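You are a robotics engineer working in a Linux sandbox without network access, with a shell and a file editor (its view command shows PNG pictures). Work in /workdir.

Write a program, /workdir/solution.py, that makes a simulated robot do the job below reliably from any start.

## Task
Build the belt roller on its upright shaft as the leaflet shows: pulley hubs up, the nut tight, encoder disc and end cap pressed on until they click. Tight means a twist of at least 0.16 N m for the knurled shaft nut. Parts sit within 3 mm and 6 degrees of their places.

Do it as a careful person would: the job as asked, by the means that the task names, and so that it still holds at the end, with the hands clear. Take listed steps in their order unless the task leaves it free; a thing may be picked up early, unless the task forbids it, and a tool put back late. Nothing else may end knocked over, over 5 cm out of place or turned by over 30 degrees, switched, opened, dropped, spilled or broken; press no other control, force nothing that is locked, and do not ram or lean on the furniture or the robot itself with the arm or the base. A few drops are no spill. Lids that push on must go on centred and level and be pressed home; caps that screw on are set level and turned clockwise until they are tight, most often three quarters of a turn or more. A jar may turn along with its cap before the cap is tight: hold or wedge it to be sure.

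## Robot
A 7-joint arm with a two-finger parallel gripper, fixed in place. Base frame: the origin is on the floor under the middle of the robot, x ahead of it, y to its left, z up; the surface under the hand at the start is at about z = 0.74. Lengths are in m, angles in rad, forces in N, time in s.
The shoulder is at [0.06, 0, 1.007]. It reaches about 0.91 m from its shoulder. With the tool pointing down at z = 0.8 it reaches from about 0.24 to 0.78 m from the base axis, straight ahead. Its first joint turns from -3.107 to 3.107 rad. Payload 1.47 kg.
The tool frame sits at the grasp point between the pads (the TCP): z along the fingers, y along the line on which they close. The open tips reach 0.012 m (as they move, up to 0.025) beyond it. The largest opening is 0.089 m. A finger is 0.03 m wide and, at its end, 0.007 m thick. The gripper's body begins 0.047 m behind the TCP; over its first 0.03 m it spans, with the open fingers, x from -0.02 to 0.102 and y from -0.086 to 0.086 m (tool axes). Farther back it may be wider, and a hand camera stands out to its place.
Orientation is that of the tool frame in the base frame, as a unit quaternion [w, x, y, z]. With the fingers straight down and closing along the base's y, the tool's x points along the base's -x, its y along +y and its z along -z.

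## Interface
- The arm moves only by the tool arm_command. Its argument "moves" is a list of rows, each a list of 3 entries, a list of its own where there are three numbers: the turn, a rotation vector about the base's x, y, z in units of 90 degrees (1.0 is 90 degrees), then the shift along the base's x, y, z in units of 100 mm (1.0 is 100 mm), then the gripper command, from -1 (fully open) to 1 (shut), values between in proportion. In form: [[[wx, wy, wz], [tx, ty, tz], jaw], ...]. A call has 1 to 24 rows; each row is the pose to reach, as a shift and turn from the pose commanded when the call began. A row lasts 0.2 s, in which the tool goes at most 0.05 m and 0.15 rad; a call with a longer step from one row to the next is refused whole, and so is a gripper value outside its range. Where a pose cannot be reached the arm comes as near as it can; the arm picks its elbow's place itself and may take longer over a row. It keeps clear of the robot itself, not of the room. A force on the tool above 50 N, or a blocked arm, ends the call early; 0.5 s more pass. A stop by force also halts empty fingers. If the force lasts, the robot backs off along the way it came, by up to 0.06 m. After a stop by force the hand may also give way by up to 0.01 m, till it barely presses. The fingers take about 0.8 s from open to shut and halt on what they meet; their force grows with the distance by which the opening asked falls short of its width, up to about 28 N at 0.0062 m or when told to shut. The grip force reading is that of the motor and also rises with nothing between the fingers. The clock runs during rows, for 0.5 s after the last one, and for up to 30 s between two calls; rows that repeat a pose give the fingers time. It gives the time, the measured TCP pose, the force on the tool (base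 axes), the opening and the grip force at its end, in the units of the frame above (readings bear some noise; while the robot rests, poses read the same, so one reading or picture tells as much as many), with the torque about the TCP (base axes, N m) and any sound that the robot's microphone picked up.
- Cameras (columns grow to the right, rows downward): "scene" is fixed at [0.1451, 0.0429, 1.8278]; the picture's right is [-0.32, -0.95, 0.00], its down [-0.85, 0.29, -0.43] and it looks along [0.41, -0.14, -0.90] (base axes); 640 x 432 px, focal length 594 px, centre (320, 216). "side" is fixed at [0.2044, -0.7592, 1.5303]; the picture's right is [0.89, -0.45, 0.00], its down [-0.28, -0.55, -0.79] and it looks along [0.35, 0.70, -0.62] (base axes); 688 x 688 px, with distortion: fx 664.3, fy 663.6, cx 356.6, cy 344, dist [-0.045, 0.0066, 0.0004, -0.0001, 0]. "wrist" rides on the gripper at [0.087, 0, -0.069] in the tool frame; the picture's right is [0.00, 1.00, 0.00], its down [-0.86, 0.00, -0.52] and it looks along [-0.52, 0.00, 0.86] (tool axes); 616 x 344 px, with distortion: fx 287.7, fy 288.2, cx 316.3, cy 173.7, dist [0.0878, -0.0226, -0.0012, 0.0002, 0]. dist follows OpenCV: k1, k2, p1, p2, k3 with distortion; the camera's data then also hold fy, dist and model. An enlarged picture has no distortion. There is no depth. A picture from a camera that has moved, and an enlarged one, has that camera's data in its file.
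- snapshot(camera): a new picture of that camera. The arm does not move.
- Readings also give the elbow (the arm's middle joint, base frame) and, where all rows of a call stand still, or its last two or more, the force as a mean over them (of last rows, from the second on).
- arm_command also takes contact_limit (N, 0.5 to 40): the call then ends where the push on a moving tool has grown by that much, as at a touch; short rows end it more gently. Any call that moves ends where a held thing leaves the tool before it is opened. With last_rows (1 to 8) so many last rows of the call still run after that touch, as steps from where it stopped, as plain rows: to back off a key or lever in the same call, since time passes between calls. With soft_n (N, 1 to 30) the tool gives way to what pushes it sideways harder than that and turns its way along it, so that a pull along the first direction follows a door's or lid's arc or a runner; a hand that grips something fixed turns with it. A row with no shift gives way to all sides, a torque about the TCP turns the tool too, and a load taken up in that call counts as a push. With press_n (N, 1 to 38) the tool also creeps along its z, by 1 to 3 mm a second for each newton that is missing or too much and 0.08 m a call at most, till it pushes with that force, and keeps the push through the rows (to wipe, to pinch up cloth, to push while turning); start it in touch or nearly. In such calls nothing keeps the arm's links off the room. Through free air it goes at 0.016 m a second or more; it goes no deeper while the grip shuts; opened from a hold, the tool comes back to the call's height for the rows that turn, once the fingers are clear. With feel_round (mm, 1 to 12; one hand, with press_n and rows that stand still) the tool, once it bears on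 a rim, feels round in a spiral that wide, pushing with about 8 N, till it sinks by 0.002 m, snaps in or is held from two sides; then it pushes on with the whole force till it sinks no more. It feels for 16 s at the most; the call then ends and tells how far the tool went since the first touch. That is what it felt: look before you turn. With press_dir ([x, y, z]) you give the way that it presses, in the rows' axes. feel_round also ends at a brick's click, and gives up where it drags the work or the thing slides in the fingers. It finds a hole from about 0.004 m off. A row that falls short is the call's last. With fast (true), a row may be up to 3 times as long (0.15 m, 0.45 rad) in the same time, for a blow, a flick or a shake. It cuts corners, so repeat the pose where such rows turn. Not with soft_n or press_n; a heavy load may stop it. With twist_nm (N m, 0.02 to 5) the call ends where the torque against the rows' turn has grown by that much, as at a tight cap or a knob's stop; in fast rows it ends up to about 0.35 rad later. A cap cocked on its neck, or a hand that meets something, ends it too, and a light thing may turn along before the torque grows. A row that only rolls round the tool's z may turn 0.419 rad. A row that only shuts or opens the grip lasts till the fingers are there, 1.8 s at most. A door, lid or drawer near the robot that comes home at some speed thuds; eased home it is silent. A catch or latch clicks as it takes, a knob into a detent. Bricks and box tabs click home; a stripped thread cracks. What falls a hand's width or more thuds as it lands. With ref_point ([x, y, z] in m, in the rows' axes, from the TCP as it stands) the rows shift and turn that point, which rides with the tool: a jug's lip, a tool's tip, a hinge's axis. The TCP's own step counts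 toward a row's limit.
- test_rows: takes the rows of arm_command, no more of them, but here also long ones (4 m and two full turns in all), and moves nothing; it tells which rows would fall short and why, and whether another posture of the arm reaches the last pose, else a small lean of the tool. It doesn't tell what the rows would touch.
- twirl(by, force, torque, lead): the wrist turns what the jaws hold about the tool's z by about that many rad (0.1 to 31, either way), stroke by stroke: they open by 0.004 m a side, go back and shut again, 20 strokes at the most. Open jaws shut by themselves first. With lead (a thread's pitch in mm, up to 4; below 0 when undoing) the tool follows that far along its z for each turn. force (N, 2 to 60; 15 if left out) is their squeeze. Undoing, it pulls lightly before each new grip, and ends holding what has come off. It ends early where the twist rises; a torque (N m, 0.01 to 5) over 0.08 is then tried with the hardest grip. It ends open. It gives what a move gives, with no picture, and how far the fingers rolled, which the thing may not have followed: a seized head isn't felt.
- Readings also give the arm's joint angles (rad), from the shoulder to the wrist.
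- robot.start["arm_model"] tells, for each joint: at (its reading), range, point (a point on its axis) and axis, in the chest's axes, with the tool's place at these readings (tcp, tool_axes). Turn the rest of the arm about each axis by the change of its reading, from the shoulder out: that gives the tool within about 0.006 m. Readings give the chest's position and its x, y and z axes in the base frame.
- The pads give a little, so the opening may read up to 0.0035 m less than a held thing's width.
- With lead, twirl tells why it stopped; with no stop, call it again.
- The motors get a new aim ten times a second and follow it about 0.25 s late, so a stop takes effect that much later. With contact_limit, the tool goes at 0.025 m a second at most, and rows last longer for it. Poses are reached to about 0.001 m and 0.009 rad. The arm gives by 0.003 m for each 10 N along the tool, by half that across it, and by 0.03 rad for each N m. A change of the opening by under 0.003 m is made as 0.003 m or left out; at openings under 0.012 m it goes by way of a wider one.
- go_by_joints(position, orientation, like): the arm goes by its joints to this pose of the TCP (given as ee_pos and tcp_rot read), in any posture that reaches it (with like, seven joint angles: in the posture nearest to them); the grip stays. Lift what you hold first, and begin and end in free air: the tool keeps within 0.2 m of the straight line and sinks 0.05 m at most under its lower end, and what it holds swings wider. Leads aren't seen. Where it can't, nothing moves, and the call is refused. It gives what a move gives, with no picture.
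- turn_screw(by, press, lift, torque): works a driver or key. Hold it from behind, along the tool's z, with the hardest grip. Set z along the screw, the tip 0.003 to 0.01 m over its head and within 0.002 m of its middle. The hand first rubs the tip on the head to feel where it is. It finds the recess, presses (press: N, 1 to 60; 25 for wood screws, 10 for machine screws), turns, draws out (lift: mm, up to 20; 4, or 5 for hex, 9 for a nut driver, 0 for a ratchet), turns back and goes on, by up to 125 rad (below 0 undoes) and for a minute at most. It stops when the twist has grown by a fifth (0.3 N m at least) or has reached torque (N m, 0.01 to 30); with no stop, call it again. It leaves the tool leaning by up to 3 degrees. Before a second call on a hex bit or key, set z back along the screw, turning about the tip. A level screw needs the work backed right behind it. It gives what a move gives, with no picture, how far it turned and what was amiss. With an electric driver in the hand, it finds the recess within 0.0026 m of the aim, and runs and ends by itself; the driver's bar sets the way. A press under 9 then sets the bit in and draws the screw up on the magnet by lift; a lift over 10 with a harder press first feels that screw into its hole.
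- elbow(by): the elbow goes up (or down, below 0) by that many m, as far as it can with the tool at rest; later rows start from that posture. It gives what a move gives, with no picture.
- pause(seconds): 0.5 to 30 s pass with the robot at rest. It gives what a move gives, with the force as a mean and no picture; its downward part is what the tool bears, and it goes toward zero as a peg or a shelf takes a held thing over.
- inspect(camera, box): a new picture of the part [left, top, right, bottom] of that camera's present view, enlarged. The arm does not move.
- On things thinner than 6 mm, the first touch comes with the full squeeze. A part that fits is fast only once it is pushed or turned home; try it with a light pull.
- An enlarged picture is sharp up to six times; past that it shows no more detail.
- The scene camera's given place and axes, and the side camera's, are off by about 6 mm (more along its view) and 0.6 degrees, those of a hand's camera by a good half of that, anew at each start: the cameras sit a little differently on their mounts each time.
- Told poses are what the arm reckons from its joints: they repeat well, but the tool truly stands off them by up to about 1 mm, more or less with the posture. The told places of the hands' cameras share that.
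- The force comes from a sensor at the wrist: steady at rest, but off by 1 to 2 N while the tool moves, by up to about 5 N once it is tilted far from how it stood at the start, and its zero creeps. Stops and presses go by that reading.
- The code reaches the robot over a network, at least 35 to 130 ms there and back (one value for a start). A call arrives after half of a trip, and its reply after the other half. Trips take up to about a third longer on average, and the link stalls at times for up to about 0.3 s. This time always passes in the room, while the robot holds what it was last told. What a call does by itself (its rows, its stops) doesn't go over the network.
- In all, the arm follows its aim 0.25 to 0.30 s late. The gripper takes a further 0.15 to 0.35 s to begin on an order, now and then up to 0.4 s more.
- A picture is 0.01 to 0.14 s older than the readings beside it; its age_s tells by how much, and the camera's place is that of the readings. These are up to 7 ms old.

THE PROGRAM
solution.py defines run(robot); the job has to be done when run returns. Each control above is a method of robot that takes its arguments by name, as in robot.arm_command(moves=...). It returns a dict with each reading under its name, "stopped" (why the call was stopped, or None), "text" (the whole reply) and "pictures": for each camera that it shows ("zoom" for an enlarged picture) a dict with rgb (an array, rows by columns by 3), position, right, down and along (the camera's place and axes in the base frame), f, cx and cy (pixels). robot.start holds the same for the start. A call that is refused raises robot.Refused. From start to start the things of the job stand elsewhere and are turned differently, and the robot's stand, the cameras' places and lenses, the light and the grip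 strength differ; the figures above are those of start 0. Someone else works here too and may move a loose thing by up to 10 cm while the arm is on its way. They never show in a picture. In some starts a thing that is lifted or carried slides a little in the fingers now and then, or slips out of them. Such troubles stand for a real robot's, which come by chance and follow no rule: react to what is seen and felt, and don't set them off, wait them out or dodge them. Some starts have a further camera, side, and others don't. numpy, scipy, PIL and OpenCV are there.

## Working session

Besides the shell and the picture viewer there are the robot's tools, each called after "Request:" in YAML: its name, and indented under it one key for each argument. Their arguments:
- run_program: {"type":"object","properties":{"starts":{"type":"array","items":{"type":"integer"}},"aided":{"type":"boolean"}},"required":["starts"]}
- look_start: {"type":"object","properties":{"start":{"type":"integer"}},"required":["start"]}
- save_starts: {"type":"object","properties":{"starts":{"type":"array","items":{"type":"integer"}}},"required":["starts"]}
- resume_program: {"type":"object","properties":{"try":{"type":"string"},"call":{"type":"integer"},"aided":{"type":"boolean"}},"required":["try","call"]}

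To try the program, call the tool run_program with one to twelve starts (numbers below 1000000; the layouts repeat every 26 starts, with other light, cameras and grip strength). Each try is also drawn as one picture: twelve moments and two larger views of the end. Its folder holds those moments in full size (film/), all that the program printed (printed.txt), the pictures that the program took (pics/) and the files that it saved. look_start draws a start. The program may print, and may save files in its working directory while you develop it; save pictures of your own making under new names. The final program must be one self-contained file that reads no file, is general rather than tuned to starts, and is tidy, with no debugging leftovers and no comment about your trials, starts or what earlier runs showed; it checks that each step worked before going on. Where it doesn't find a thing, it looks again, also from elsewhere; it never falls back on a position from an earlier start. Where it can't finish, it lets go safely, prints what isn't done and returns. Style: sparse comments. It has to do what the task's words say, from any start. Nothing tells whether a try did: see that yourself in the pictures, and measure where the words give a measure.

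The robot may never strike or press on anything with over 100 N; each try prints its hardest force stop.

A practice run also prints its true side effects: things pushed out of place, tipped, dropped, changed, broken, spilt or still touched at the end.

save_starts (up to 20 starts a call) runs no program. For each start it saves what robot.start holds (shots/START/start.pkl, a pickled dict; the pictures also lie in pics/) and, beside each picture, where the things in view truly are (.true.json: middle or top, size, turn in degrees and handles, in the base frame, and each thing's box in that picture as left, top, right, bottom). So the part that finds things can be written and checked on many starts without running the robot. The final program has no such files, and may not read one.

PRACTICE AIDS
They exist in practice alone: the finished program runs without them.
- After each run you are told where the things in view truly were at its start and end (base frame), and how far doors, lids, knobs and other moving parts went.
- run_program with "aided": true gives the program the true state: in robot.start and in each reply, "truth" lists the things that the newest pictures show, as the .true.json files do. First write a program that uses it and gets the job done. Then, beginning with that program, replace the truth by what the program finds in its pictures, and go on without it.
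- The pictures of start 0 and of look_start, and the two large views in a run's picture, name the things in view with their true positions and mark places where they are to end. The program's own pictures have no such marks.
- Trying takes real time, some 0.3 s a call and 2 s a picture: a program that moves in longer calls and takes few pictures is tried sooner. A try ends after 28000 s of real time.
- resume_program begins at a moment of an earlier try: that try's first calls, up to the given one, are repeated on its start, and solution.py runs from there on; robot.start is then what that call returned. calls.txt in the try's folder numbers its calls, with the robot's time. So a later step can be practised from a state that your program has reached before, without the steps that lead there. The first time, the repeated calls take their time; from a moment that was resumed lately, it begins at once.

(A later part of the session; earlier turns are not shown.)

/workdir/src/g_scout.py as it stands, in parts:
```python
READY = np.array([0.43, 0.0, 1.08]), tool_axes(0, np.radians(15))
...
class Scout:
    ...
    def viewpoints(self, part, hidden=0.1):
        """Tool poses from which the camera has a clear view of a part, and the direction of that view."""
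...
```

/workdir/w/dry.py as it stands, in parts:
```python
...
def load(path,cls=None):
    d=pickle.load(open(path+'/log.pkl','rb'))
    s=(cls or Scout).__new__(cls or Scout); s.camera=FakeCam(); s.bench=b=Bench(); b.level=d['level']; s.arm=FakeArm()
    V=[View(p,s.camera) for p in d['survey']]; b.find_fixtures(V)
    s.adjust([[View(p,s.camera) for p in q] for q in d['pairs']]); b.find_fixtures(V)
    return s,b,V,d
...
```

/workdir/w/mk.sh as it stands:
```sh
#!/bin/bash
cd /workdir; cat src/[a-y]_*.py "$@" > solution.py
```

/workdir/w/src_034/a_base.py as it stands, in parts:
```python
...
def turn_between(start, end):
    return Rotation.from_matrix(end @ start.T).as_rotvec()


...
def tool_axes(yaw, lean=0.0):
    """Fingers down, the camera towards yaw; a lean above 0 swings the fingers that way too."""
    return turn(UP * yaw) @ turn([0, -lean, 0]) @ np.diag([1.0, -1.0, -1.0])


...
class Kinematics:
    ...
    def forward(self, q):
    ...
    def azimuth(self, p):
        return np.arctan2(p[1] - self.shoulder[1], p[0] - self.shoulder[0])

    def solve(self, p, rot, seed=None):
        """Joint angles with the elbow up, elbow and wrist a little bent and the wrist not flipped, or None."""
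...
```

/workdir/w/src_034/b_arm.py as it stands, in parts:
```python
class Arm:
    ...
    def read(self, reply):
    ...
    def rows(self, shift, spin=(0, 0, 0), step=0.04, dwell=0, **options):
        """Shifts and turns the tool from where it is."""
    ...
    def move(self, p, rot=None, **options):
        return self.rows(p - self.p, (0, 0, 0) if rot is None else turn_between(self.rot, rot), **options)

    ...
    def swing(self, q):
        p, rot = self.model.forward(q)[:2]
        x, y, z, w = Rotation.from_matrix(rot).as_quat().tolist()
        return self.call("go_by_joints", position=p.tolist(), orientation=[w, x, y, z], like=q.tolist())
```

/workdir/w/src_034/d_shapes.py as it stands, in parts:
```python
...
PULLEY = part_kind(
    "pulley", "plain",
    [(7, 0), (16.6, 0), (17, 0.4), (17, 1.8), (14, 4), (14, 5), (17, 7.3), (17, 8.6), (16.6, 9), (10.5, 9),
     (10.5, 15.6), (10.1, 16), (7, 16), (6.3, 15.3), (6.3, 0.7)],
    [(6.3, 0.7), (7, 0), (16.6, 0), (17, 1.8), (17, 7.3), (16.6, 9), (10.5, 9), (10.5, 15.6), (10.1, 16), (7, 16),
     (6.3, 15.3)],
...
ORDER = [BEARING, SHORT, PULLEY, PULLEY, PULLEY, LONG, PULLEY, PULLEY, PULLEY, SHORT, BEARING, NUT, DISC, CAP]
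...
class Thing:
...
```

Request:
run_program:
  starts: [174,149,150,151,152,153]

```text
start 174: the program ran to its end; ended at 1195 s after 727 calls; force stops 0; side effects: none; picture: runs/035_start174/film.png
truly, at the start (base frame, m): ball bearing middle [0.507, 0.109, 0.744], turned 3.0 degrees; short spacer middle [0.505, -0.016, 0.745], turned 58.0 degrees; belt pulley middle [0.729, 0.401, 0.753], turned -33.0 degrees; belt pulley middle [0.594, 0.491, 0.756], turned 107.0 degrees; belt pulley middle [0.812, 0.428, 0.748], turned -178.0 degrees; long spacer middle [0.602, 0.227, 0.761], turned -165.0 degrees; belt pulley middle [0.715, 0.151, 0.748], turned -83.0 degrees; belt pulley middle [0.727, 0.252, 0.748], turned 130.0 degrees; belt pulley middle [0.653, 0.126, 0.755], turned -176.0 degrees; short spacer middle [0.553, -0.003, 0.745], turned -122.0 degrees; ball bearing middle [0.636, -0.156, 0.744], turned -118.0 degrees; knurled shaft nut middle [0.689, -0.001, 0.754], turned 178.0 degrees; encoder disc middle [0.438, 0.345, 0.746], turned -91.0 degrees; shaft end cap middle [0.525, -0.156, 0.747], turned -178.0 degrees
truly, at the end (base frame, m): ball bearing middle [0.635, 0.195, 0.923], turned 6.0 degrees; short spacer middle [0.635, 0.195, 0.787], turned 66.0 degrees; belt pulley middle [0.635, 0.195, 0.8], turned -72.0 degrees; belt pulley middle [0.635, 0.195, 0.885], turned 66.0 degrees; belt pulley middle [0.635, 0.195, 0.816], turned 124.0 degrees; long spacer middle [0.635, 0.195, 0.85], turned -130.0 degrees; belt pulley middle [0.635, 0.195, 0.869], turned -88.0 degrees; belt pulley middle [0.635, 0.195, 0.831], turned 121.0 degrees; belt pulley middle [0.635, 0.195, 0.901], turned 113.0 degrees; short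 spacer middle [0.635, 0.195, 0.914], turned -103.0 degrees; ball bearing middle [0.635, 0.195, 0.778], turned -79.0 degrees; knurled shaft nut middle [0.635, 0.195, 0.935], turned -157.0 degrees; encoder disc middle [0.635, 0.195, 0.949], turned -118.0 degrees; shaft end cap middle [0.635, 0.195, 0.963], turned -143.0 degrees; spacer board middle [0.673, -0.003, 0.747], turned -88.0 degrees
Trying again: the fingers did not shut on the bearing as planned
Trying again: the nut is not tight
The belt roller is built: the nut is tight, and the encoder disc and the end cap have clicked.

start 149: the program ran to its end; ended at 1148 s after 699 calls; force stops 0; side effects: none; picture: runs/035_start149/film.png
truly, at the start (base frame, m): ball bearing middle [0.593, -0.292, 0.744], turned -174.0 degrees; short spacer middle [0.671, 0.163, 0.75], turned 83.0 degrees; belt pulley middle [0.46, 0.399, 0.748], turned 24.0 degrees; belt pulley middle [0.682, 0.311, 0.756], turned 22.0 degrees; belt pulley middle [0.836, 0.36, 0.748], turned 86.0 degrees; long spacer middle [0.504, -0.113, 0.751], turned -54.0 degrees; belt pulley middle [0.616, 0.027, 0.755], turned -91.0 degrees; belt pulley middle [0.526, 0.061, 0.748], turned 43.0 degrees; belt pulley middle [0.773, 0.366, 0.748], turned 128.0 degrees; short spacer middle [0.544, 0.132, 0.745], turned -89.0 degrees; ball bearing middle [0.454, 0.149, 0.744], turned -114.0 degrees; knurled shaft nut middle [0.557, -0.104, 0.748], turned -137.0 degrees; encoder disc middle [0.513, 0.298, 0.746], turned -46.0 degrees; shaft end cap middle [0.499, 0.206, 0.747], turned -23.0 degrees
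truly, at the end (base frame, m): ball bearing middle [0.635, 0.095, 0.778], turned 108.0 degrees; short spacer middle [0.635, 0.095, 0.914], turned 179.0 degrees; belt pulley middle [0.635, 0.095, 0.831], turned -1.0 degrees; belt pulley middle [0.635, 0.095, 0.869], turned -3.0 degrees; belt pulley middle [0.635, 0.095, 0.8], turned 3.0 degrees; long spacer middle [0.635, 0.095, 0.85], turned -36.0 degrees; belt pulley middle [0.635, 0.095, 0.901], turned -171.0 degrees; belt pulley middle [0.635, 0.095, 0.885], turned 67.0 degrees; belt pulley middle [0.635, 0.095, 0.816], turned 85.0 degrees; short spacer middle [0.635, 0.095, 0.787], turned 161.0 degrees; ball bearing middle [0.635, 0.095, 0.923], turned -120.0 degrees; knurled shaft nut middle [0.635, 0.095, 0.935], turned -103.0 degrees; encoder disc middle [0.635, 0.095, 0.949], turned -68.0 degrees; shaft end cap middle [0.635, 0.095, 0.963], turned -43.0 degrees; spacer board middle [0.645, -0.115, 0.747], turned -90.0 degrees
Trying again: the pulley has moved
The belt roller is built: the nut is tight, and the encoder disc and the end cap have clicked.

start 150: the program ran to its end; ended at 3091 s after 1638 calls; force stops 4, the hardest at 50 N; side effects: none; picture: runs/035_start150/film.png
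truly, at the start (base frame, m): ball bearing middle [0.487, -0.097, 0.744], turned -145.0 degrees; short spacer middle [0.521, 0.013, 0.745], turned -6.0 degrees; belt pulley middle [0.498, 0.283, 0.748], turned -9.0 degrees; belt pulley middle [0.582, 0.178, 0.756], turned 156.0 degrees; belt pulley middle [0.783, 0.089, 0.748], turned 134.0 degrees; long spacer middle [0.667, -0.137, 0.759], turned -22.0 degrees; belt pulley middle [0.583, 0.112, 0.756], turned -24.0 degrees; belt pulley middle [0.642, 0.176, 0.756], turned -53.0 degrees; belt pulley middle [0.823, 0.27, 0.748], turned -64.0 degrees; short spacer middle [0.549, -0.343, 0.745], turned 81.0 degrees; ball bearing middle [0.74, -0.08, 0.744], turned 149.0 degrees; knurled shaft nut middle [0.484, -0.164, 0.746], turned 32.0 degrees; encoder disc middle [0.583, 0.003, 0.746], turned -76.0 degrees; shaft end cap middle [0.663, -0.397, 0.747], turned -81.0 degrees
truly, at the end (base frame, m): ball bearing middle [0.685, -0.005, 0.778], turned -132.0 degrees; short spacer middle [0.521, 0.013, 0.745], turned -6.0 degrees; belt pulley middle [0.685, -0.005, 0.885], turned -42.0 degrees; belt pulley middle [0.685, -0.005, 0.816], turned 46.0 degrees; belt pulley middle [0.685, -0.005, 0.8], turned 104.0 degrees; long spacer middle [0.685, -0.005, 0.851], turned -17.0 degrees; belt pulley middle [0.685, -0.005, 0.869], turned -49.0 degrees; belt pulley middle [0.685, -0.005, 0.832], turned -81.0 degrees; belt pulley middle [0.913, 0.282, 0.748], turned -60.0 degrees; short spacer middle [0.685, -0.005, 0.787], turned 9.0 degrees; ball bearing middle [0.74, -0.08, 0.744], turned 149.0 degrees; knurled shaft nut middle [0.484, -0.164, 0.746], turned 32.0 degrees; encoder disc middle [0.583, 0.003, 0.746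], turned -76.0 degrees; shaft end cap middle [0.663, -0.397, 0.747], turned -81.0 degrees; pulley board middle [0.636, 0.196, 0.747], turned -91.0 degrees
Trying again: the fingers did not shut on the pulley as planned
Trying again: no pulley is in sight that the fingers can get at
Trying again: no pulley is in sight that the fingers can get at
Trying again: no pulley is in sight that the fingers can get at
Trying again: no pulley is in sight that the fingers can get at
Trying again: no pulley is in sight that the fingers can get at
Trying again: no pulley is in sight that the fingers can get at
Trying again: no pulley is in sight that the fingers can get at
Trying again: no pulley is in sight that the fingers can get at
Trying again: no pulley is in sight that the fingers can get at
Trying again: no pulley is in sight that the fingers can get at
Traceback (most recent call last):
  File "solution.py", line 1618, in build
    try: _build(s)
         ~~~~~~^^^
  File "solution.py", line 1539, in build
    self.add(kind)
    ~~~~~~~~^^^^^^
  File "solution.py", line 1532, in add
    raise Trouble(f"the {kind.name} is not on the shaft")
<run_path>.Trouble: the pulley is not on the shaft

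Stopped: the pulley is not on the shaft.
Not done: pulley, short spacer, bearing, nut, encoder disc, end cap

start 151: the program ran to its end; ended at 1127 s after 662 calls; force stops 0; side effects: none; picture: runs/035_start151/film.png
truly, at the start (base frame, m): ball bearing middle [0.62, -0.37, 0.744], turned 122.0 degrees; short spacer middle [0.734, -0.053, 0.745], turned 157.0 degrees; belt pulley middle [0.528, 0.317, 0.748], turned -121.0 degrees; belt pulley middle [0.646, 0.383, 0.748], turned -41.0 degrees; belt pulley middle [0.767, 0.378, 0.748], turned -94.0 degrees; long spacer middle [0.665, -0.011, 0.761], turned -178.0 degrees; belt pulley middle [0.522, 0.082, 0.748], turned 47.0 degrees; belt pulley middle [0.818, 0.217, 0.748], turned 40.0 degrees; belt pulley middle [0.684, 0.173, 0.756], turned 79.0 degrees; short spacer middle [0.44, -0.015, 0.745], turned 13.0 degrees; ball bearing middle [0.48, -0.253, 0.744], turned 84.0 degrees; knurled shaft nut middle [0.734, 0.023, 0.746], turned -86.0 degrees; encoder disc middle [0.865, 0.292, 0.746], turned -4.0 degrees; shaft end cap middle [0.51, 0.021, 0.747], turned 39.0 degrees
truly, at the end (base frame, m): ball bearing middle [0.635, -0.005, 0.923], turned 151.0 degrees; short spacer middle [0.635, -0.005, 0.914], turned -160.0 degrees; belt pulley middle [0.635, -0.005, 0.885], turned -152.0 degrees; belt pulley middle [0.635, -0.005, 0.869], turned -77.0 degrees; belt pulley middle [0.635, -0.005, 0.8], turned -167.0 degrees; long spacer middle [0.635, -0.005, 0.85], turned 174.0 degrees; belt pulley middle [0.635, -0.005, 0.901], turned 32.0 degrees; belt pulley middle [0.635, -0.005, 0.816], turned -80.0 degrees; belt pulley middle [0.635, -0.005, 0.831], turned 58.0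 degrees; short spacer middle [0.635, -0.005, 0.787], turned 24.0 degrees; ball bearing middle [0.635, -0.005, 0.778], turned 105.0 degrees; knurled shaft nut middle [0.635, -0.005, 0.935], turned -111.0 degrees; encoder disc middle [0.635, -0.005, 0.949], turned -66.0 degrees; shaft end cap middle [0.635, -0.005, 0.963], turned 23.0 degrees; pulley board middle [0.656, 0.196, 0.747], turned -92.0 degrees
The belt roller is built: the nut is tight, and the encoder disc and the end cap have clicked.

start 152: the program ran to its end; ended at 1587 s after 958 calls; force stops 0; side effects: none; picture: runs/035_start152/film.png
truly, at the start (base frame, m): ball bearing middle [0.755, 0.113, 0.744], turned 147.0 degrees; short spacer middle [0.716, 0.068, 0.745], turned 5.0 degrees; belt pulley middle [0.422, 0.12, 0.748], turned 49.0 degrees; belt pulley middle [0.581, 0.247, 0.756], turned -117.0 degrees; belt pulley middle [0.484, 0.22, 0.748], turned -164.0 degrees; long spacer middle [0.487, -0.073, 0.751], turned -17.0 degrees; belt pulley middle [0.657, 0.154, 0.754], turned -161.0 degrees; belt pulley middle [0.792, 0.376, 0.748], turned 54.0 degrees; belt pulley middle [0.558, 0.096, 0.748], turned -80.0 degrees; short spacer middle [0.593, -0.154, 0.753], turned -44.0 degrees; ball bearing middle [0.524, -0.007, 0.744], turned 75.0 degrees; knurled shaft nut middle [0.558, -0.283, 0.746], turned -138.0 degrees; encoder disc middle [0.455, 0.004, 0.746], turned 59.0 degrees; shaft end cap middle [0.729, -0.016, 0.747], turned -94.0 degrees
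truly, at the end (base frame, m): ball bearing middle [0.755, 0.113, 0.744], turned 147.0 degrees; short spacer middle [0.716, 0.068, 0.745], turned 5.0 degrees; belt pulley middle [0.635, 0.045, 0.832], turned 41.0 degrees; belt pulley middle [0.635, 0.045, 0.869], turned -142.0 degrees; belt pulley middle [0.635, 0.045, 0.816], turned 170.0 degrees; long spacer middle [0.635, 0.045, 0.851], turned -8.0 degrees; belt pulley middle [0.635, 0.045, 0.885], turned 125.0 degrees; belt pulley middle [0.833, 0.446, 0.748], turned 61.0 degrees; belt pulley middle [0.635, 0.045, 0.8], turned 171.0 degrees; short spacer middle [0.635, 0.045, 0.787], turned -45.0 degrees; ball bearing middle [0.635, 0.044, 0.778], turned -10.0 degrees; knurled shaft nut middle [0.558, -0.283, 0.746], turned -138.0 degrees; encoder disc middle [0.455, 0.004, 0.746], turned 59.0 degrees; shaft end cap middle [0.729, -0.016, 0.747], turned -94.0 degrees; spacer board middle [0.661, -0.142, 0.747], turned -89.0 degrees
Trying again: the fingers did not shut on the pulley as planned
Trying again: stopped in row 5: the held thing left the tool; the commanded pose is now the measured one
Trying again: no pulley is in sight that the fingers can get at
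Trying again: no pulley is in sight that the fingers can get at
Trying again: no pulley is in sight that the fingers can get at
Trying again: no pulley is in sight that the fingers can get at
Trying again: no pulley is in sight that the fingers can get at
Trying again: no pulley is in sight that the fingers can get at
Trying again: no pulley is in sight that the fingers can get at
Trying again: no pulley is in sight that the fingers can get at
Trying again: no pulley is in sight that the fingers can get at
Trying again: no pulley is in sight that the fingers can get at
Traceback (most recent call last):
  File "solution.py", line 1618, in build
    try: _build(s)
         ~~~~~~^^^
  File "solution.py", line 1539, in build
    self.add(kind)
    ~~~~~~~~^^^^^^
  File "solution.py", line 1532, in add
    raise Trouble(f"the {kind.name} is not on the shaft")
<run_path>.Trouble: the pulley is not on the shaft

Stopped: the pulley is not on the shaft.
Not done: pulley, short spacer, bearing, nut, encoder disc, end cap

start 153: the program ran to its end; ended at 1223 s after 743 calls; force stops 0; side effects: none; picture: runs/035_start153/film.png
truly, at the start (base frame, m): ball bearing middle [0.441, -0.271, 0.744], turned 69.0 degrees; short spacer middle [0.569, -0.384, 0.749], turned 176.0 degrees; belt pulley middle [0.545, 0.188, 0.748], turned 97.0 degrees; belt pulley middle [0.546, -0.099, 0.748], turned -65.0 degrees; belt pulley middle [0.462, 0.255, 0.748], turned 179.0 degrees; long spacer middle [0.551, -0.036, 0.751], turned 157.0 degrees; belt pulley middle [0.495, 0.105, 0.748], turned 99.0 degrees; belt pulley middle [0.555, 0.025, 0.748], turned 174.0 degrees; belt pulley middle [0.714, 0.007, 0.748], turned 52.0 degrees; short spacer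 middle [0.733, -0.36, 0.745], turned -74.0 degrees; ball bearing middle [0.401, -0.14, 0.744], turned 157.0 degrees; knurled shaft nut middle [0.698, -0.421, 0.746], turned -51.0 degrees; encoder disc middle [0.491, -0.038, 0.746], turned 97.0 degrees; shaft end cap middle [0.477, -0.221, 0.747], turned 32.0 degrees
truly, at the end (base frame, m): ball bearing middle [0.635, -0.055, 0.778], turned -26.0 degrees; short spacer middle [0.635, -0.055, 0.914], turned -79.0 degrees; belt pulley middle [0.635, -0.055, 0.8], turned 42.0 degrees; belt pulley middle [0.635, -0.055, 0.816], turned -163.0 degrees; belt pulley middle [0.635, -0.055, 0.885], turned 145.0 degrees; long spacer middle [0.635, -0.055, 0.85], turned 135.0 degrees; belt pulley middle [0.635, -0.055, 0.869], turned 75.0 degrees; belt pulley middle [0.635, -0.055, 0.901], turned 169.0 degrees; belt pulley middle [0.635, -0.055, 0.831], turned 38.0 degrees; short spacer middle [0.635, -0.055, 0.787], turned -82.0 degrees; ball bearing middle [0.635, -0.055, 0.923], turned 166.0 degrees; knurled shaft nut middle [0.635, -0.055, 0.935], turned 107.0 degrees; encoder disc middle [0.635, -0.055, 0.949], turned 95.0 degrees; shaft end cap middle [0.635, -0.055, 0.963], turned 57.0 degrees; pulley board middle [0.645, 0.16, 0.747], turned -90.0 degrees
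Trying again: the fingers did not shut on the long spacer as planned
Trying again: stopped in row 9: the held thing left the tool; the commanded pose is now the measured one
The belt roller is built: the nut is tight, and the encoder disc and the end cap have clicked.
```

```bash
cd /workdir; N=26 python w/tr.py 35 | cut -c1-190; grep -n "50 N\|above\|blocked" runs/035_start150/trace.txt | cut -c1-260 | head
```

```text
== 035_start149 layout 19
   95 parts 14 of 14 [('pulley', [0.616, 0.028, 0.751], 0.46, 156)]
   328 pulley sight 0.01 [-4.8 -5. 0. ]
   328 TROUBLE in pick the pulley has moved
   377 study pulley [0.616 0.0277 0.7543] moved [ 0.1 -1.2 2.7] score 0.53 tilt 27
   377 parts 8 of 8 [('short spacer', [0.67, 0.163, 0.75], 0.47, 48), ('pulley', [0.616, 0.028, 0.754], 0.53, 27)]
   449 study pulley [0.6159 0.0276 0.7543] moved [-0.1 -0.1 0. ] score 0.53 tilt 27
   483 study short spacer [0.6704 0.1634 0.7495] moved [ 0.1 0.1 -0.2] score 0.48 tilt 43
   558 study nut [ 0.5571 -0.103 0.7481] moved [0.9 0.6 1.9] score 0.48 tilt 14
   {'ready': 5, 'touch': 4, 'study': 0.47, 'sight': 0.01, 'hand': 0.28, 'plain': 25, 'twirls': 3, 'nutz': 0.9572, 'tight': 1, 'encoder': 38.0, 'end cap': 30.0, 'end': '699 1148s cpu 106'}
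== 035_start150 layout 20
   93 parts 14 of 14 [('short spacer', [0.55, -0.343, 0.746], 0.36, 8)]
   192 TROUBLE in pick the fingers did not shut on the pulley as planned
   330 pulley {} [0.7902 0.2321 0.8456] F [-0.4 -0.4 0.2] open 0.0888 row 2: the arm was blocked; the commanded pose is now the m
   395 pulley {} [0.7932 0.2241 0.8429] F [-0.2 -0.1 0.1] open 0.0888 row 8: the force on the tool passed its limit at 50 N (the
   395 parts 11 of 12 []
   603 TROUBLE in choose no pulley is in sight that the fingers can get at
   636 pulley {} [0.7943 0.2344 0.8471] F [-0.2 0.3 0. ] open 0.0883 row 8: the arm was blocked; the commanded pose is now the m
   669 pulley {} [0.7942 0.2337 0.8453] F [-0.2 -0.7 0.1] open 0.0883 row 8: the force on the tool passed its limit at 50 N (the
   701 pulley {} [0.7943 0.2317 0.8454] F [-0.4 0.6 -0.5] open 0.0883 row 8: the arm was blocked; the commanded pose is now the m
   705 pulley {} [0.7944 0.2319 0.846 ] F [-0.2 -0.2 0.1] open 0.0883 row 8: the arm was blocked; the commanded pose is now the m
   705 parts 5 of 6 [('encoder disc', [0.584, 0.004, 0.746], 0.36, 0)]
   705 TROUBLE in choose no pulley is in sight that the fingers can get at
   738 pulley {} [0.795 0.2343 0.8453] F [ 0. -0.1 -0.2] open 0.0883 row 8: the force on the tool passed its limit at 50 N (the
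   805 pulley {} [0.793 0.236 0.8492] F [-0.3 0.2 0.1] open 0.0883 row 8: the arm was blocked; the commanded pose is now the m
   805 parts 5 of 6 []
   805 TROUBLE in choose no pulley is in sight that the fingers can get at
   838 pulley {} [0.787 0.2427 0.8546] F [0.2 0.6 0.2] open 0.0883 row 8: the arm was blocked (forearm on something outside);
   871 pulley {} [0.7908 0.2388 0.8504] F [0. 0.9 0.1] open 0.0883 row 8: the arm was blocked (forearm on something outside);
   904 pulley {} [0.7949 0.2348 0.8466] F [-0.1 0.4 0.2] open 0.0883 row 8: the arm was blocked; the commanded pose is now the m
   904 parts 5 of 6 []
   904 TROUBLE in choose no pulley is in sight that the fingers can get at
   937 pulley {} [0.7939 0.2328 0.8453] F [-0.1 0. 0.5] open 0.0883 row 8: the arm was blocked; the commanded pose is now the m
   969 pulley {} [0.791 0.2364 0.8511] F [-0.9 0.5 0.5] open 0.0883 row 8: the arm was blocked (forearm on something outside);
   1002 pulley {} [0.7865 0.2427 0.8537] F [ 1.1 -1.2 -0.7] open 0.0883 row 8: the arm was blocked (forearm on something outside);
   1009 parts 5 of 6 []
   1009 TROUBLE in choose no pulley is in sight that the fingers can get at
   ... 31 more
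   {'ready': 37, 'touch': 1, 'study': 0.54, 'sight': 0.33, 'hand': 0.27, 'plain': 15, 'end': '1638 3091s cpu 1095'}
== 035_start151 layout 21
   112 long spacer {'contact_limit': 3} [ 0.5139 -0.0507 0.7794] [130.4 44.5] F [-0.5 0. 0.7] open 0.0208 row 11: TOUCH
   114 long spacer set down long spacer [ 0.5052 -0.0498 0.7514]
   413 on shaft pulley -1.8
   {'ready': 4, 'touch': 5, 'study': 0.45, 'sight': 0.31, 'hand': 0.28, 'plain': 26, 'twirls': 3, 'nutz': 0.9591, 'tight': 1, 'encoder': 38.0, 'end cap': 22.0, 'end': '662 1127s cpu 89'}
== 035_start152 layout 22
   101 parts 14 of 14 [('pulley', [0.657, 0.154, 0.754], 0.35, 24)]
   164 short spacer in hand 0.42 [-11.4 0.1 20.7] 43.9 planned [-12. 0. 23.3] 38.0 w 0.019 open 0.0184 direct True cost 1.3
   170 short spacer hover: low 0.8717 fall 84.7 F [ 0. -0.1 0.3]
   198 TROUBLE in pick the fingers did not shut on the pulley as planned
   268 study pulley [0.6569 0.1542 0.754 ] moved [-0.1 -0.4 -0.3] score 0.45 tilt 24
   268 parts 12 of 12 []
   403 long spacer {} [0.5747 0.0099 0.8048] [60.3 35.1] F [-0.3 -0.4 -0.1] open 0.0 row 5: the held thing left the tool; the commanded pose is
   403 TROUBLE in hover row 5: the held thing left the tool; the commanded pose is now the measured one
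   439 parts 9 of 9 []
   511 on shaft pulley 2.1
   517 study pulley [0.6567 0.154 0.7541] moved [-0.4 -0.5 0.1] score 0.39 tilt 24
   552 TROUBLE in choose no pulley is in sight that the fingers can get at
   587 parts 6 of 6 []
   593 TROUBLE in choose no pulley is in sight that the fingers can get at
   627 parts 6 of 6 []
   633 TROUBLE in choose no pulley is in sight that the fingers can get at
   668 parts 6 of 6 []
   674 TROUBLE in choose no pulley is in sight that the fingers can get at
   709 parts 6 of 6 []
   715 TROUBLE in choose no pulley is in sight that the fingers can get at
   750 parts 6 of 6 []
   756 TROUBLE in choose no pulley is in sight that the fingers can get at
   791 parts 6 of 6 []
   797 TROUBLE in choose no pulley is in sight that the fingers can get at
   832 parts 6 of 6 []
   838 TROUBLE in choose no pulley is in sight that the fingers can get at
   ... 5 more
   {'ready': 16, 'touch': 4, 'study': 0.39, 'sight': 0.36, 'hand': 0.24, 'plain': 18, 'end': '958 1587s cpu 440'}
== 035_start153 layout 23
   96 study short spacer [ 0.5687 -0.3841 0.7493] moved [-0.3 -0.2 -0.1] score 0.41 tilt 90
   96 parts 14 of 14 [('short spacer', [0.733, -0.361, 0.745], 0.36, 0), ('short spacer', [0.569, -0.384, 0.749], 0.41, 90)]
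   285 on shaft pulley -2.1
   300 TROUBLE in pick the fingers did not shut on the long spacer as planned
   336 parts 9 of 9 [('short spacer', [0.569, -0.384, 0.749], 0.34, 91)]
   483 study short spacer [ 0.5686 -0.3842 0.7493] moved [-0.7 -0.1 -0.1] score 0.40 tilt 90
   567 nut {} [ 0.5963 -0.1171 0.8079] [35.6 63.5] F [-0.1 -0.6 -0.3] open 0.0 row 9: the held thing left the tool; the commanded pose is
   567 TROUBLE in hover row 9: the held thing left the tool; the commanded pose is now the measured one
   603 study nut [ 0.6043 -0.1267 0.7494] moved [0.4 3. 3.1] score 0.51 tilt 26
   603 parts 3 of 3 []
   609 study nut [ 0.6043 -0.1266 0.7494] moved [-0.1 0. -0. ] score 0.50 tilt 26
   {'ready': 6, 'touch': 4, 'study': 0.4, 'sight': 0.34, 'hand': 0.28, 'plain': 22, 'twirls': 3, 'nutz': 0.9588, 'tight': 1, 'encoder': 38.0, 'end cap': 30.0, 'end': '743 1223s cpu 120'}
== 035_start174 layout 18
   91 parts 14 of 14 [('pulley', [0.653, 0.126, 0.755], 0.38, 26)]
   108 TROUBLE in pick the fingers did not shut on the bearing as planned
   151 parts 14 of 14 [('pulley', [0.653, 0.126, 0.755], 0.43, 26)]
   237 study pulley [0.7289 0.4009 0.7534] moved [-0.2 -0.1 -0.2] score 0.46 tilt 20
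   456 study pulley [0.6533 0.1262 0.7546] moved [-0. 0.1 -0.1] score 0.55 tilt 26
   612 TROUBLE in tighten the nut is not tight
   {'ready': 6, 'touch': 3, 'study': 0.44, 'sight': 0.36, 'hand': 0.24, 'plain': 25, 'twirls': 4, 'nutz': 0.9594, 'tight': 1, 'encoder': 38.0, 'end cap': 22.0, 'end': '727 1195s cpu 121'}
75:[330 500s]     arm_command {} [0.7902 0.2321 0.8456] F [-0.4 -0.4  0.2] open 0.0888 stopped in row 2: the arm was blocked; the commanded pose is now the m
86:[395 603s]     arm_command {} [0.7932 0.2241 0.8429] F [-0.2 -0.1  0.1] open 0.0888 stopped in row 8: the force on the tool passed its limit at 50 N (the 
181:[636 956s]     arm_command {} [0.7943 0.2344 0.8471] F [-0.2  0.3  0. ] open 0.0883 stopped in row 8: the arm was blocked; the commanded pose is now the m
183:[669 1030s]     arm_command {} [0.7942 0.2337 0.8453] F [-0.2 -0.7  0.1] open 0.0883 stopped in row 8: the force on the tool passed its limit at 50 N (the 
185:[701 1104s]     arm_command {} [0.7943 0.2317 0.8454] F [-0.4  0.6 -0.5] open 0.0883 stopped in row 8: the arm was blocked; the commanded pose is now the m
186:[705 1109s]     arm_command {} [0.7944 0.2319 0.846 ] F [-0.2 -0.2  0.1] open 0.0883 stopped in row 8: the arm was blocked; the commanded pose is now the m
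190:[738 1182s]     arm_command {} [0.795  0.2343 0.8453] F [ 0.  -0.1 -0.2] open 0.0883 stopped in row 8: the force on the tool passed its limit at 50 N (the 
193:[805 1330s]     arm_command {} [0.793  0.236  0.8492] F [-0.3  0.2  0.1] open 0.0883 stopped in row 8: the arm was blocked; the commanded pose is now the m
197:[838 1391s]     arm_command {} [0.787  0.2427 0.8546] F [0.2 0.6 0.2] open 0.0883 stopped in row 8: the arm was blocked (forearm on something outside); 
199:[871 1465s]     arm_command {} [0.7908 0.2388 0.8504] F [0.  0.9 0.1] open 0.0883 stopped in row 8: the arm was blocked (forearm on something outside); 
```

```bash
cd /workdir && sed -n 66,90p runs/035_start150/trace.txt | cut -c1-200 | sed 's/  */ /g'; sed -n 326,332p runs/035_start150/calls.txt | cut -c1-600; sed -n 390,397p runs/035_start150/calls.txt | cut -c1-300; ls runs/035_start150/film
```

```text
[293 459s] elbow {'by': 0.15} [0.4176 0.3237 0.8845] [-0.4 0. 1.2 2.4 -0.1 0.5 0.3] F [-0.5 -0.2 0.3] open 0.0888 
[295 461s] elbow {'by': 0.15} [0.4165 0.3248 0.8845] [-0.4 0. 1.2 2.4 -0.1 0.5 0.3] F [-0.4 0.1 0.4] open 0.0888 
[298 464s] elbow {'by': 0.15} [0.5022 0.194 0.8843] [-0.6 0. 1. 2.4 0.1 0.5 -0.2] F [-0.1 0.4 -0.1] open 0.0888 
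[300 466s] elbow {'by': 0.15} [0.5009 0.1941 0.8843] [-0.6 0. 1. 2.4 0.1 0.5 -0.2] F [0.1 0. 0.2] open 0.0888 
[301 467s] study pulley [0.4986 0.2834 0.7477] moved [-0.6 -0.3 0. ] score 0.60 tilt 0
[307 474s] study pulley [0.7833 0.0887 0.7477] moved [-0.7 -0.3 0. ] score 0.59 tilt 0
[313 481s] study pulley [0.6425 0.1767 0.7557] moved [-0.4 -0.2 0. ] score 0.54 tilt 0
[319 487s] study pulley [0.5826 0.1787 0.7557] moved [-0.4 -0.4 0. ] score 0.55 tilt 0
[325 493s] study pulley [0.5833 0.1125 0.7557] moved [-0.2 -0.6 0. ] score 0.55 tilt 0
[330 500s] arm_command {} [0.7902 0.2321 0.8456] F [-0.4 -0.4 0.2] open 0.0888 stopped in row 2: the arm was blocked; the commanded pose is now the m
[333 509s] ready
[361 567s] elbow {'by': 0.15} [0.4169 0.3244 0.8846] [-0.4 0. 1.2 2.4 -0.1 0.5 0.3] F [-0.5 -0.2 0.1] open 0.0888 
[363 569s] elbow {'by': 0.15} [0.4159 0.3246 0.8845] [-0.4 0. 1.2 2.4 -0.1 0.5 0.3] F [-0.2 -0.3 -0.1] open 0.0888 
[366 572s] elbow {'by': 0.15} [0.5012 0.194 0.8848] [-0.6 0. 1. 2.4 0.1 0.5 -0.2] F [-0.2 -0.2 0.1] open 0.0888 
[368 574s] elbow {'by': 0.15} [0.5012 0.1941 0.8848] [-0.6 0. 1. 2.4 0.1 0.5 -0.2] F [-0.3 -0.3 0.1] open 0.0888 
[369 574s] study pulley [0.4987 0.2836 0.7477] moved [ 0.2 -0.3 0. ] score 0.62 tilt 0
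[374 579s] study pulley [0.6425 0.1765 0.7557] moved [-0.3 -0.4 0. ] score 0.55 tilt 0
[380 586s] study pulley [0.7834 0.089 0.7477] moved [-0.6 -0. 0. ] score 0.60 tilt 0
[386 593s] study pulley [0.5824 0.1789 0.7557] moved [-0.3 -0.3 0. ] score 0.54 tilt 0
[391 598s] study pulley [0.5832 0.1127 0.7557] moved [-0.4 -0.1 0. ] score 0.55 tilt 0
[395 603s] arm_command {} [0.7932 0.2241 0.8429] F [-0.2 -0.1 0.1] open 0.0888 stopped in row 8: the force on the tool passed its limit at 50 N (the 
[395 606s] parts 11 of 12 []
[401 615s] study pulley [0.7833 0.089 0.7477] moved [-0.2 -0. 0. ] score 0.59 tilt 0
[405 620s] sight 0.57 [-0.2 -0. 0. ]
[406 621s] settled [-0.4 -0.1 -0.4]
326 496.8 s arm_command
327 497.7 s arm_command
328 497.8 s inspect
329 500.1 s arm_command
330 501.1 s arm_command
331 504.6 s arm_command
332 505.6 s arm_command
390 598.3 s arm_command
391 598.3 s inspect
392 601.9 s arm_command
393 603.1 s arm_command
394 603.2 s inspect
395 605.5 s arm_command
396 610.4 s arm_command
397 611.4 s arm_command
00_0s.png
01_51s.png
02_128s.png
03_228s.png
04_373s.png
05_631s.png
06_915s.png
07_1181s.png
08_1478s.png
09_1975s.png
10_2501s.png
11_3091s.png
```

View /workdir/runs/035_start150/film.png

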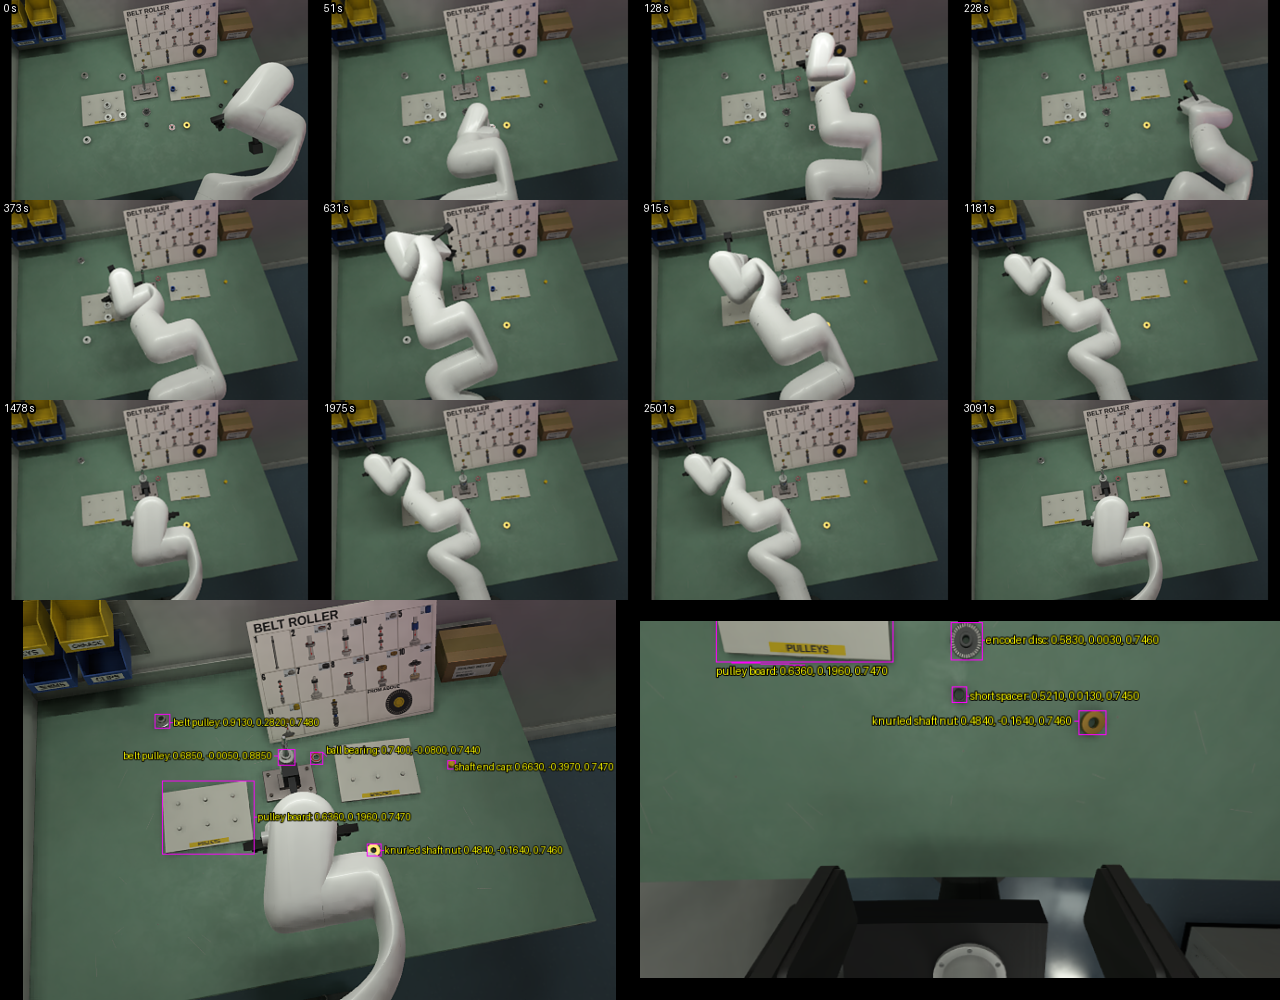

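```bash
cd /workdir && cat > w/t35.py <<'E'
exec(open('w/dry.py').read())
s,b,V,d=load('runs/035_start150')
b.stack=ORDER[:3]
part=Thing(PULLEY,np.array([0.913,0.282,0.748]),np.eye(3)); b.parts=[part]
print(b.tip,b.back)
for p,rot,ray in s.viewpoints(part):
    q=s.arm.model.solve(p,rot); J=s.arm.model.forward(q)[2]
    print(p.round(3),rot[:,2].round(2),ray.round(2),q.round(2),J[5].round(3),J[6].round(3), Rotation.from_matrix(rot).as_quat().round(4))
E
OMP_NUM_THREADS=1 python w/t35.py; python - <<'E'
import pickle
S=pickle.load(open('/workdir/shots/20/start.pkl','rb')); print(S['pictures'].keys()); print(S['arm_model'])
E
```

```text
[ 0.6853 -0.0049  0.9657] 0.992
[0.809 0.33  0.866] [ 0.49  0.16 -0.86] [ 0.28 -0.25 -0.93] [ 0.44  1.07 -0.03  0.91 -0.05  0.63  0.15] [0.631 0.259 1.039] [0.736 0.305 0.995] [ 0.9514  0.1532  0.2638 -0.0425]
[0.806 0.242 0.866] [ 0.23  0.46 -0.86] [ 0.37  0.02 -0.93] [ 0.14  1.06  0.18  0.87  0.34  0.9  -1.08] [0.675 0.131 1.059] [0.771 0.174 0.995] [ 0.8203  0.5056  0.2275 -0.1402]
[0.794 0.219 0.842] [ 0.32  0.63 -0.71] [ 0.47  0.21 -0.86] [-0.05  0.96  0.36  1.24  0.64  0.62 -1.47] [0.646 0.093 1.012] [0.747 0.125 0.948] [ 0.7865  0.4847  0.3258 -0.2008]
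[0.803 0.25  0.866] [ 0.46 -0.23 -0.86] [ 0.31  0.21 -0.93] [ 0.5   1.06 -0.18  0.87 -0.34  0.9   1.08] [0.632 0.261 1.059] [0.735 0.284 0.995] [ 0.9376 -0.2225  0.26    0.0617]
[0.78  0.261 0.842] [ 0.63 -0.32 -0.71] [ 0.51  0.11 -0.86] [ 0.69  0.96 -0.36  1.24 -0.64  0.62  1.47] [0.586 0.275 1.012] [0.686 0.309 0.948] [ 0.8989 -0.2134  0.3723  0.0884]
[0.79  0.347 0.931] [ 0.49  0.16 -0.86] [ 0.28 -0.25 -0.93] [ 0.48  0.94 -0.04  0.95 -0.07  0.72  0.18] [0.613 0.274 1.104] [0.717 0.323 1.06 ] [ 0.9514  0.1532  0.2638 -0.0425]
[0.78  0.241 0.931] [ 0.23  0.46 -0.86] [ 0.37  0.02 -0.93] [ 0.13  0.85  0.16  1.06  0.36  0.92 -1.06] [0.649 0.129 1.124] [0.745 0.172 1.06 ] [ 0.8203  0.5056  0.2275 -0.1402]
[0.761 0.204 0.902] [ 0.32  0.63 -0.71] [ 0.47  0.21 -0.86] [-0.08  0.73  0.32  1.44  0.73  0.66 -1.5 ] [0.614 0.079 1.073] [0.714 0.11  1.008] [ 0.7865  0.4847  0.3258 -0.2008]
[0.782 0.235 0.931] [ 0.46 -0.23 -0.86] [ 0.31  0.21 -0.93] [ 0.51  0.85 -0.16  1.06 -0.37  0.92  1.06] [0.61  0.247 1.124] [0.713 0.27  1.06 ] [ 0.9376 -0.2225  0.26    0.0617]
[0.745 0.254 0.902] [ 0.63 -0.32 -0.71] [ 0.51  0.11 -0.86] [ 0.71  0.73 -0.32  1.44 -0.73  0.65  1.51] [0.552 0.266 1.073] [0.65  0.301 1.008] [ 0.8989 -0.2134  0.3723  0.0884]
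[0.771 0.365 0.996] [ 0.49  0.16 -0.86] [ 0.28 -0.25 -0.93] [ 0.51  0.87 -0.04  0.89 -0.08  0.85  0.21] [0.595 0.29  1.169] [0.698 0.341 1.125] [ 0.9514  0.1532  0.2638 -0.0425]
[0.754 0.24  0.996] [ 0.23  0.46 -0.86] [ 0.37  0.02 -0.93] [ 0.14  0.69  0.14  1.14  0.38  0.99 -1.03] [0.624 0.126 1.188] [0.719 0.171 1.125] [ 0.8203  0.5056  0.2275 -0.1402]
[0.728 0.189 0.962] [ 0.32  0.63 -0.71] [ 0.47  0.21 -0.86] [-0.06  0.52  0.25  1.58  0.81  0.74 -1.51] [0.581 0.064 1.134] [0.681 0.095 1.068] [ 0.7865  0.4847  0.3258 -0.2008]
[0.76  0.221 0.996] [ 0.46 -0.23 -0.86] [ 0.31  0.21 -0.93] [ 0.5   0.69 -0.14  1.14 -0.38  0.98  1.03] [0.587 0.234 1.188] [0.691 0.255 1.124] [ 0.9376 -0.2225  0.26    0.0617]
[0.709 0.246 0.962] [ 0.63 -0.32 -0.71] [ 0.51  0.11 -0.86] [ 0.7   0.52 -0.25  1.58 -0.81  0.74  1.51] [0.516 0.258 1.134] [0.615 0.294 1.068] [ 0.8989 -0.2134  0.3723  0.0884]
dict_keys(['scene', 'wrist', 'side'])
{'at': [-1.75755, -0.7025, 0.76794, 1.53554, 0.54088, 2.0841, 2.30523], 'range': [[-3.05433, 3.05433], [-2.02458, 2.05949], [-3.05433, 3.05433], [-0.05236, 3.15905], [-3.05433, 3.05433], [-1.65806, 3.10669], [-3.05433, 3.05433]], 'point': [[0.06, 0.0, 0.0], [0.06, 0.0, 0.0], [0.0952, 0.186, 0.2236], [0.1256, 0.1509, 0.248], [0.3335, -0.0192, 0.4742], [0.3335, -0.0192, 0.4742], [0.3845, -0.0756, 0.3772]], 'axis': [[0.0, 0.0, 1.0], [0.9826, -0.1857, 0.0], [0.12, 0.6349, 0.7632], [0.8053, 0.3874, -0.4489], [0.5845, -0.6457, 0.4914], [0.7416, 0.6709, -0.0005], [-0.0001, -0.0007, -1.0]], 'slides': [False, False, False, False, False, False, False], 'tcp': [0.3845, -0.0757, 0.2274], 'tool_axes': [[-1.0, -0.0009, 0.0001], [-0.0009, 1.0, -0.0007], [-0.0001, -0.0007, -1.0]]}
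```

```bash
cd /workdir && cat > w/e20.py <<'E'


def run(robot):
    np.set_printoptions(precision=3,suppress=True,linewidth=200)
    a=Arm(robot); print(a.p,a.q,a.rot[:,2],robot.start['text'][:300])
    rot=Rotation.from_quat([0.7865,0.4847,0.3258,-0.2008]).as_matrix()
    print(a.move(np.array([0.794,0.219,0.90]),rot,dwell=1),a.p,a.q,a.reply['elbow'])
    print(a.move(np.array([0.794,0.219,0.842]),rot,step=0.003,contact_limit=4),a.p,a.q,a.reply['elbow'],a.reply['text'][:400])
    print(a.model.forward(a.q)[2])
    for cam in ('side','scene'):
        c=robot.snapshot(camera=cam)['pictures'][cam]
        d=np.array([0.68,0.05,0.96])-c['position']; u=c['cx']+c['f']*d@c['right']/(d@c['along']); v=c['cy']+c['f']*d@c['down']/(d@c['along'])
        im=robot.inspect(camera=cam,box=[int(max(u-130,0)),int(max(v-110,0)),int(u+130),int(v+110)])['pictures']['zoom']
        cv2.imwrite(cam+'.png',im['rgb'][...,::-1]); print(cam,c['position'])
E
w/mk.sh w/e20.py
```

```text
(no output)
```

Request:
resume_program:
  try: "035_start150"
  call: 394

```text
start 150: the program ran to its end; ended at 610 s after 6 calls; force stops 0; side effects: none; picture: runs/036_start150/film.png
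truly, at the start (base frame, m): ball bearing middle [0.487, -0.097, 0.744], turned -145.0 degrees; short spacer middle [0.521, 0.013, 0.745], turned -6.0 degrees; belt pulley middle [0.498, 0.283, 0.748], turned -9.0 degrees; belt pulley middle [0.582, 0.178, 0.756], turned 156.0 degrees; belt pulley middle [0.783, 0.089, 0.748], turned 134.0 degrees; long spacer middle [0.667, -0.137, 0.759], turned -22.0 degrees; belt pulley middle [0.583, 0.112, 0.756], turned -24.0 degrees; belt pulley middle [0.642, 0.176, 0.756], turned -53.0 degrees; belt pulley middle [0.823, 0.27, 0.748], turned -64.0 degrees; short spacer middle [0.549, -0.343, 0.745], turned 81.0 degrees; ball bearing middle [0.74, -0.08, 0.744], turned 149.0 degrees; knurled shaft nut middle [0.484, -0.164, 0.746], turned 32.0 degrees; encoder disc middle [0.583, 0.003, 0.746], turned -76.0 degrees; shaft end cap middle [0.663, -0.397, 0.747], turned -81.0 degrees
truly, at the end (base frame, m): ball bearing middle [0.685, -0.005, 0.778], turned -132.0 degrees; short spacer middle [0.521, 0.013, 0.745], turned -6.0 degrees; belt pulley middle [0.498, 0.283, 0.748], turned -9.0 degrees; belt pulley middle [0.582, 0.178, 0.756], turned 156.0 degrees; belt pulley middle [0.783, 0.089, 0.748], turned 134.0 degrees; long spacer middle [0.667, -0.137, 0.759], turned -22.0 degrees; belt pulley middle [0.583, 0.112, 0.756], turned -24.0 degrees; belt pulley middle [0.642, 0.176, 0.756], turned -53.0 degrees; belt pulley middle [0.913, 0.282, 0.748], turned -60.0 degrees; short spacer middle [0.685, -0.005, 0.787], turned 9.0 degrees; ball bearing middle [0.74, -0.08, 0.744], turned 149.0 degrees; knurled shaft nut middle [0.484, -0.164, 0.746], turned 32.0 degrees; encoder disc middle [0.583, 0.003, 0.746], turned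 -76.0 degrees; shaft end cap middle [0.663, -0.397, 0.747], turned -81.0 degrees; pulley board middle [0.636, 0.196, 0.747], turned -91.0 degrees; leaflet middle [0.903, -0.182, 0.873], turned -88.0 degrees
[0.811 0.331 0.866] [ 0.283  1.098  0.293  0.88  -0.443  0.668  0.305] [ 0.489  0.165 -0.857] 4.48 times; it has an f, cx and cy of its own
None [0.794 0.219 0.9  ] [-0.443  1.141  1.04   1.258 -0.349  0.628 -0.892] [0.3299, -0.0781, 1.1049]
None [0.796 0.223 0.859] [-0.421  1.213  1.012  1.253 -0.367  0.56  -0.942] [0.338, -0.0749, 1.084] t: 610.1
ee_pos: [0.7957, 0.2228, 0.8591]
tcp_rot: [-0.195, 0.781, 0.49, 0.334]
wrist_force: [-0.1, 0.3, -0.2]
moment: [-0.01, -0.03, -0.02]
opening: 0.0888
grasp_force: 0.0
joint angles: [-0.421, 1.213, 1.012, 1.253, -0.367, 0.56, -0.942]
elbow: [0.338, -0.0749, 1.084]
joints allow a turn about the tool's z of: [4.712, -2.443]
the forearm leant on something, up to 44 N
chest position: [-0.0015, 0
[[ 0.06   0.     1.007]
 [ 0.06   0.     1.007]
 [ 0.31  -0.112  1.11 ]
 [ 0.338 -0.076  1.083]
 [ 0.647  0.065  0.997]
 [ 0.647  0.065  0.997]
 [ 0.748  0.128  0.962]]
side [ 0.404 -0.791  1.572]
scene [0.174 0.019 1.869]
```

```bash
cd /workdir && cat > w/e21.py <<'E'


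def run(robot):
    import pickle
    a=Arm(robot); rng=np.random.default_rng(1); L=[]
    for rep in range(6):
        a.swing(a.model.solve(*READY))
        for k in range(14):
            for _ in range(100):
                p=rng.uniform([0.42,-0.33,1.04],[0.72,0.33,1.08]); 
                if rep>=3: p=rng.uniform([0.36,-0.33,0.86],[0.5,0.33,0.95])
                rot=tool_axes(a.model.azimuth(p)+rng.uniform(-1.3,1.3)*(rep%3>0),rng.uniform(0,0.9))
                q=a.model.solve(p,rot)
                if q is not None and (rep<3 or (p+rot@[0.1,0,-0.08])[0]<0.57) and np.linalg.norm(turn_between(a.rot,rot))<2: break
            p0,r0,q0=a.p,a.rot,a.q
            stop=a.move(p,rot,dwell=1)
            L.append((p0,r0,q0,p,rot,a.p,a.rot,a.q,stop))
            if k%5==4:
                q0=a.q; a.rows((0,0,0),dwell=20); L.append((a.p,a.rot,q0,a.p,a.rot,a.p,a.rot,a.q,'rest'))
        a.move(*READY)
    pickle.dump((L,robot.start['arm_model'],robot.start['chest position'],robot.start['chest axes']),open('ik.pkl','wb'))
    print([l[-1] for l in L if l[-1] and l[-1]!='rest'])
E
w/mk.sh w/e21.py
```

```text
(no output)
```

Request:
run_program:
  starts: [27]

```text
start 27: the program ran to its end; ended at 302 s after 108 calls; force stops 0; side effects: none; picture: runs/037_start27/film.png
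truly, at the start (base frame, m): ball bearing middle [0.621, -0.017, 0.744], turned 19.0 degrees; short spacer middle [0.764, -0.089, 0.745], turned 128.0 degrees; belt pulley middle [0.6, -0.123, 0.748], turned -14.0 degrees; belt pulley middle [0.564, -0.037, 0.748], turned 113.0 degrees; belt pulley middle [0.532, -0.1, 0.748], turned -86.0 degrees; long spacer middle [0.662, -0.396, 0.751], turned -91.0 degrees; belt pulley middle [0.571, 0.25, 0.748], turned 145.0 degrees; belt pulley middle [0.802, 0.135, 0.748], turned -21.0 degrees; belt pulley middle [0.709, 0.064, 0.756], turned 78.0 degrees; short spacer middle [0.573, -0.196, 0.745], turned -60.0 degrees; ball bearing middle [0.729, -0.455, 0.744], turned -135.0 degrees; knurled shaft nut middle [0.679, -0.146, 0.746], turned -177.0 degrees; encoder disc middle [0.747, -0.017, 0.746], turned -137.0 degrees; shaft end cap middle [0.544, -0.269, 0.747], turned -16.0 degrees
truly, at the end (base frame, m): ball bearing middle [0.621, -0.017, 0.744], turned 19.0 degrees; short spacer middle [0.764, -0.089, 0.745], turned 128.0 degrees; belt pulley middle [0.6, -0.123, 0.748], turned -14.0 degrees; belt pulley middle [0.564, -0.037, 0.748], turned 113.0 degrees; belt pulley middle [0.532, -0.1, 0.748], turned -86.0 degrees; long spacer middle [0.662, -0.396, 0.751], turned -91.0 degrees; belt pulley middle [0.571, 0.25, 0.748], turned 145.0 degrees; belt pulley middle [0.802, 0.135, 0.748], turned -21.0 degrees; belt pulley middle [0.709, 0.064, 0.756], turned 78.0 degrees; short spacer middle [0.573, -0.196, 0.745], turned -60.0 degrees; ball bearing middle [0.729, -0.455, 0.744], turned -135.0 degrees; knurled shaft nut middle [0.679, -0.146, 0.746], turned -177.0 degrees; encoder disc middle [0.747, -0.017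, 0.746], turned -137.0 degrees; shaft end cap middle [0.544, -0.269, 0.747], turned -16.0 degrees
[]
```

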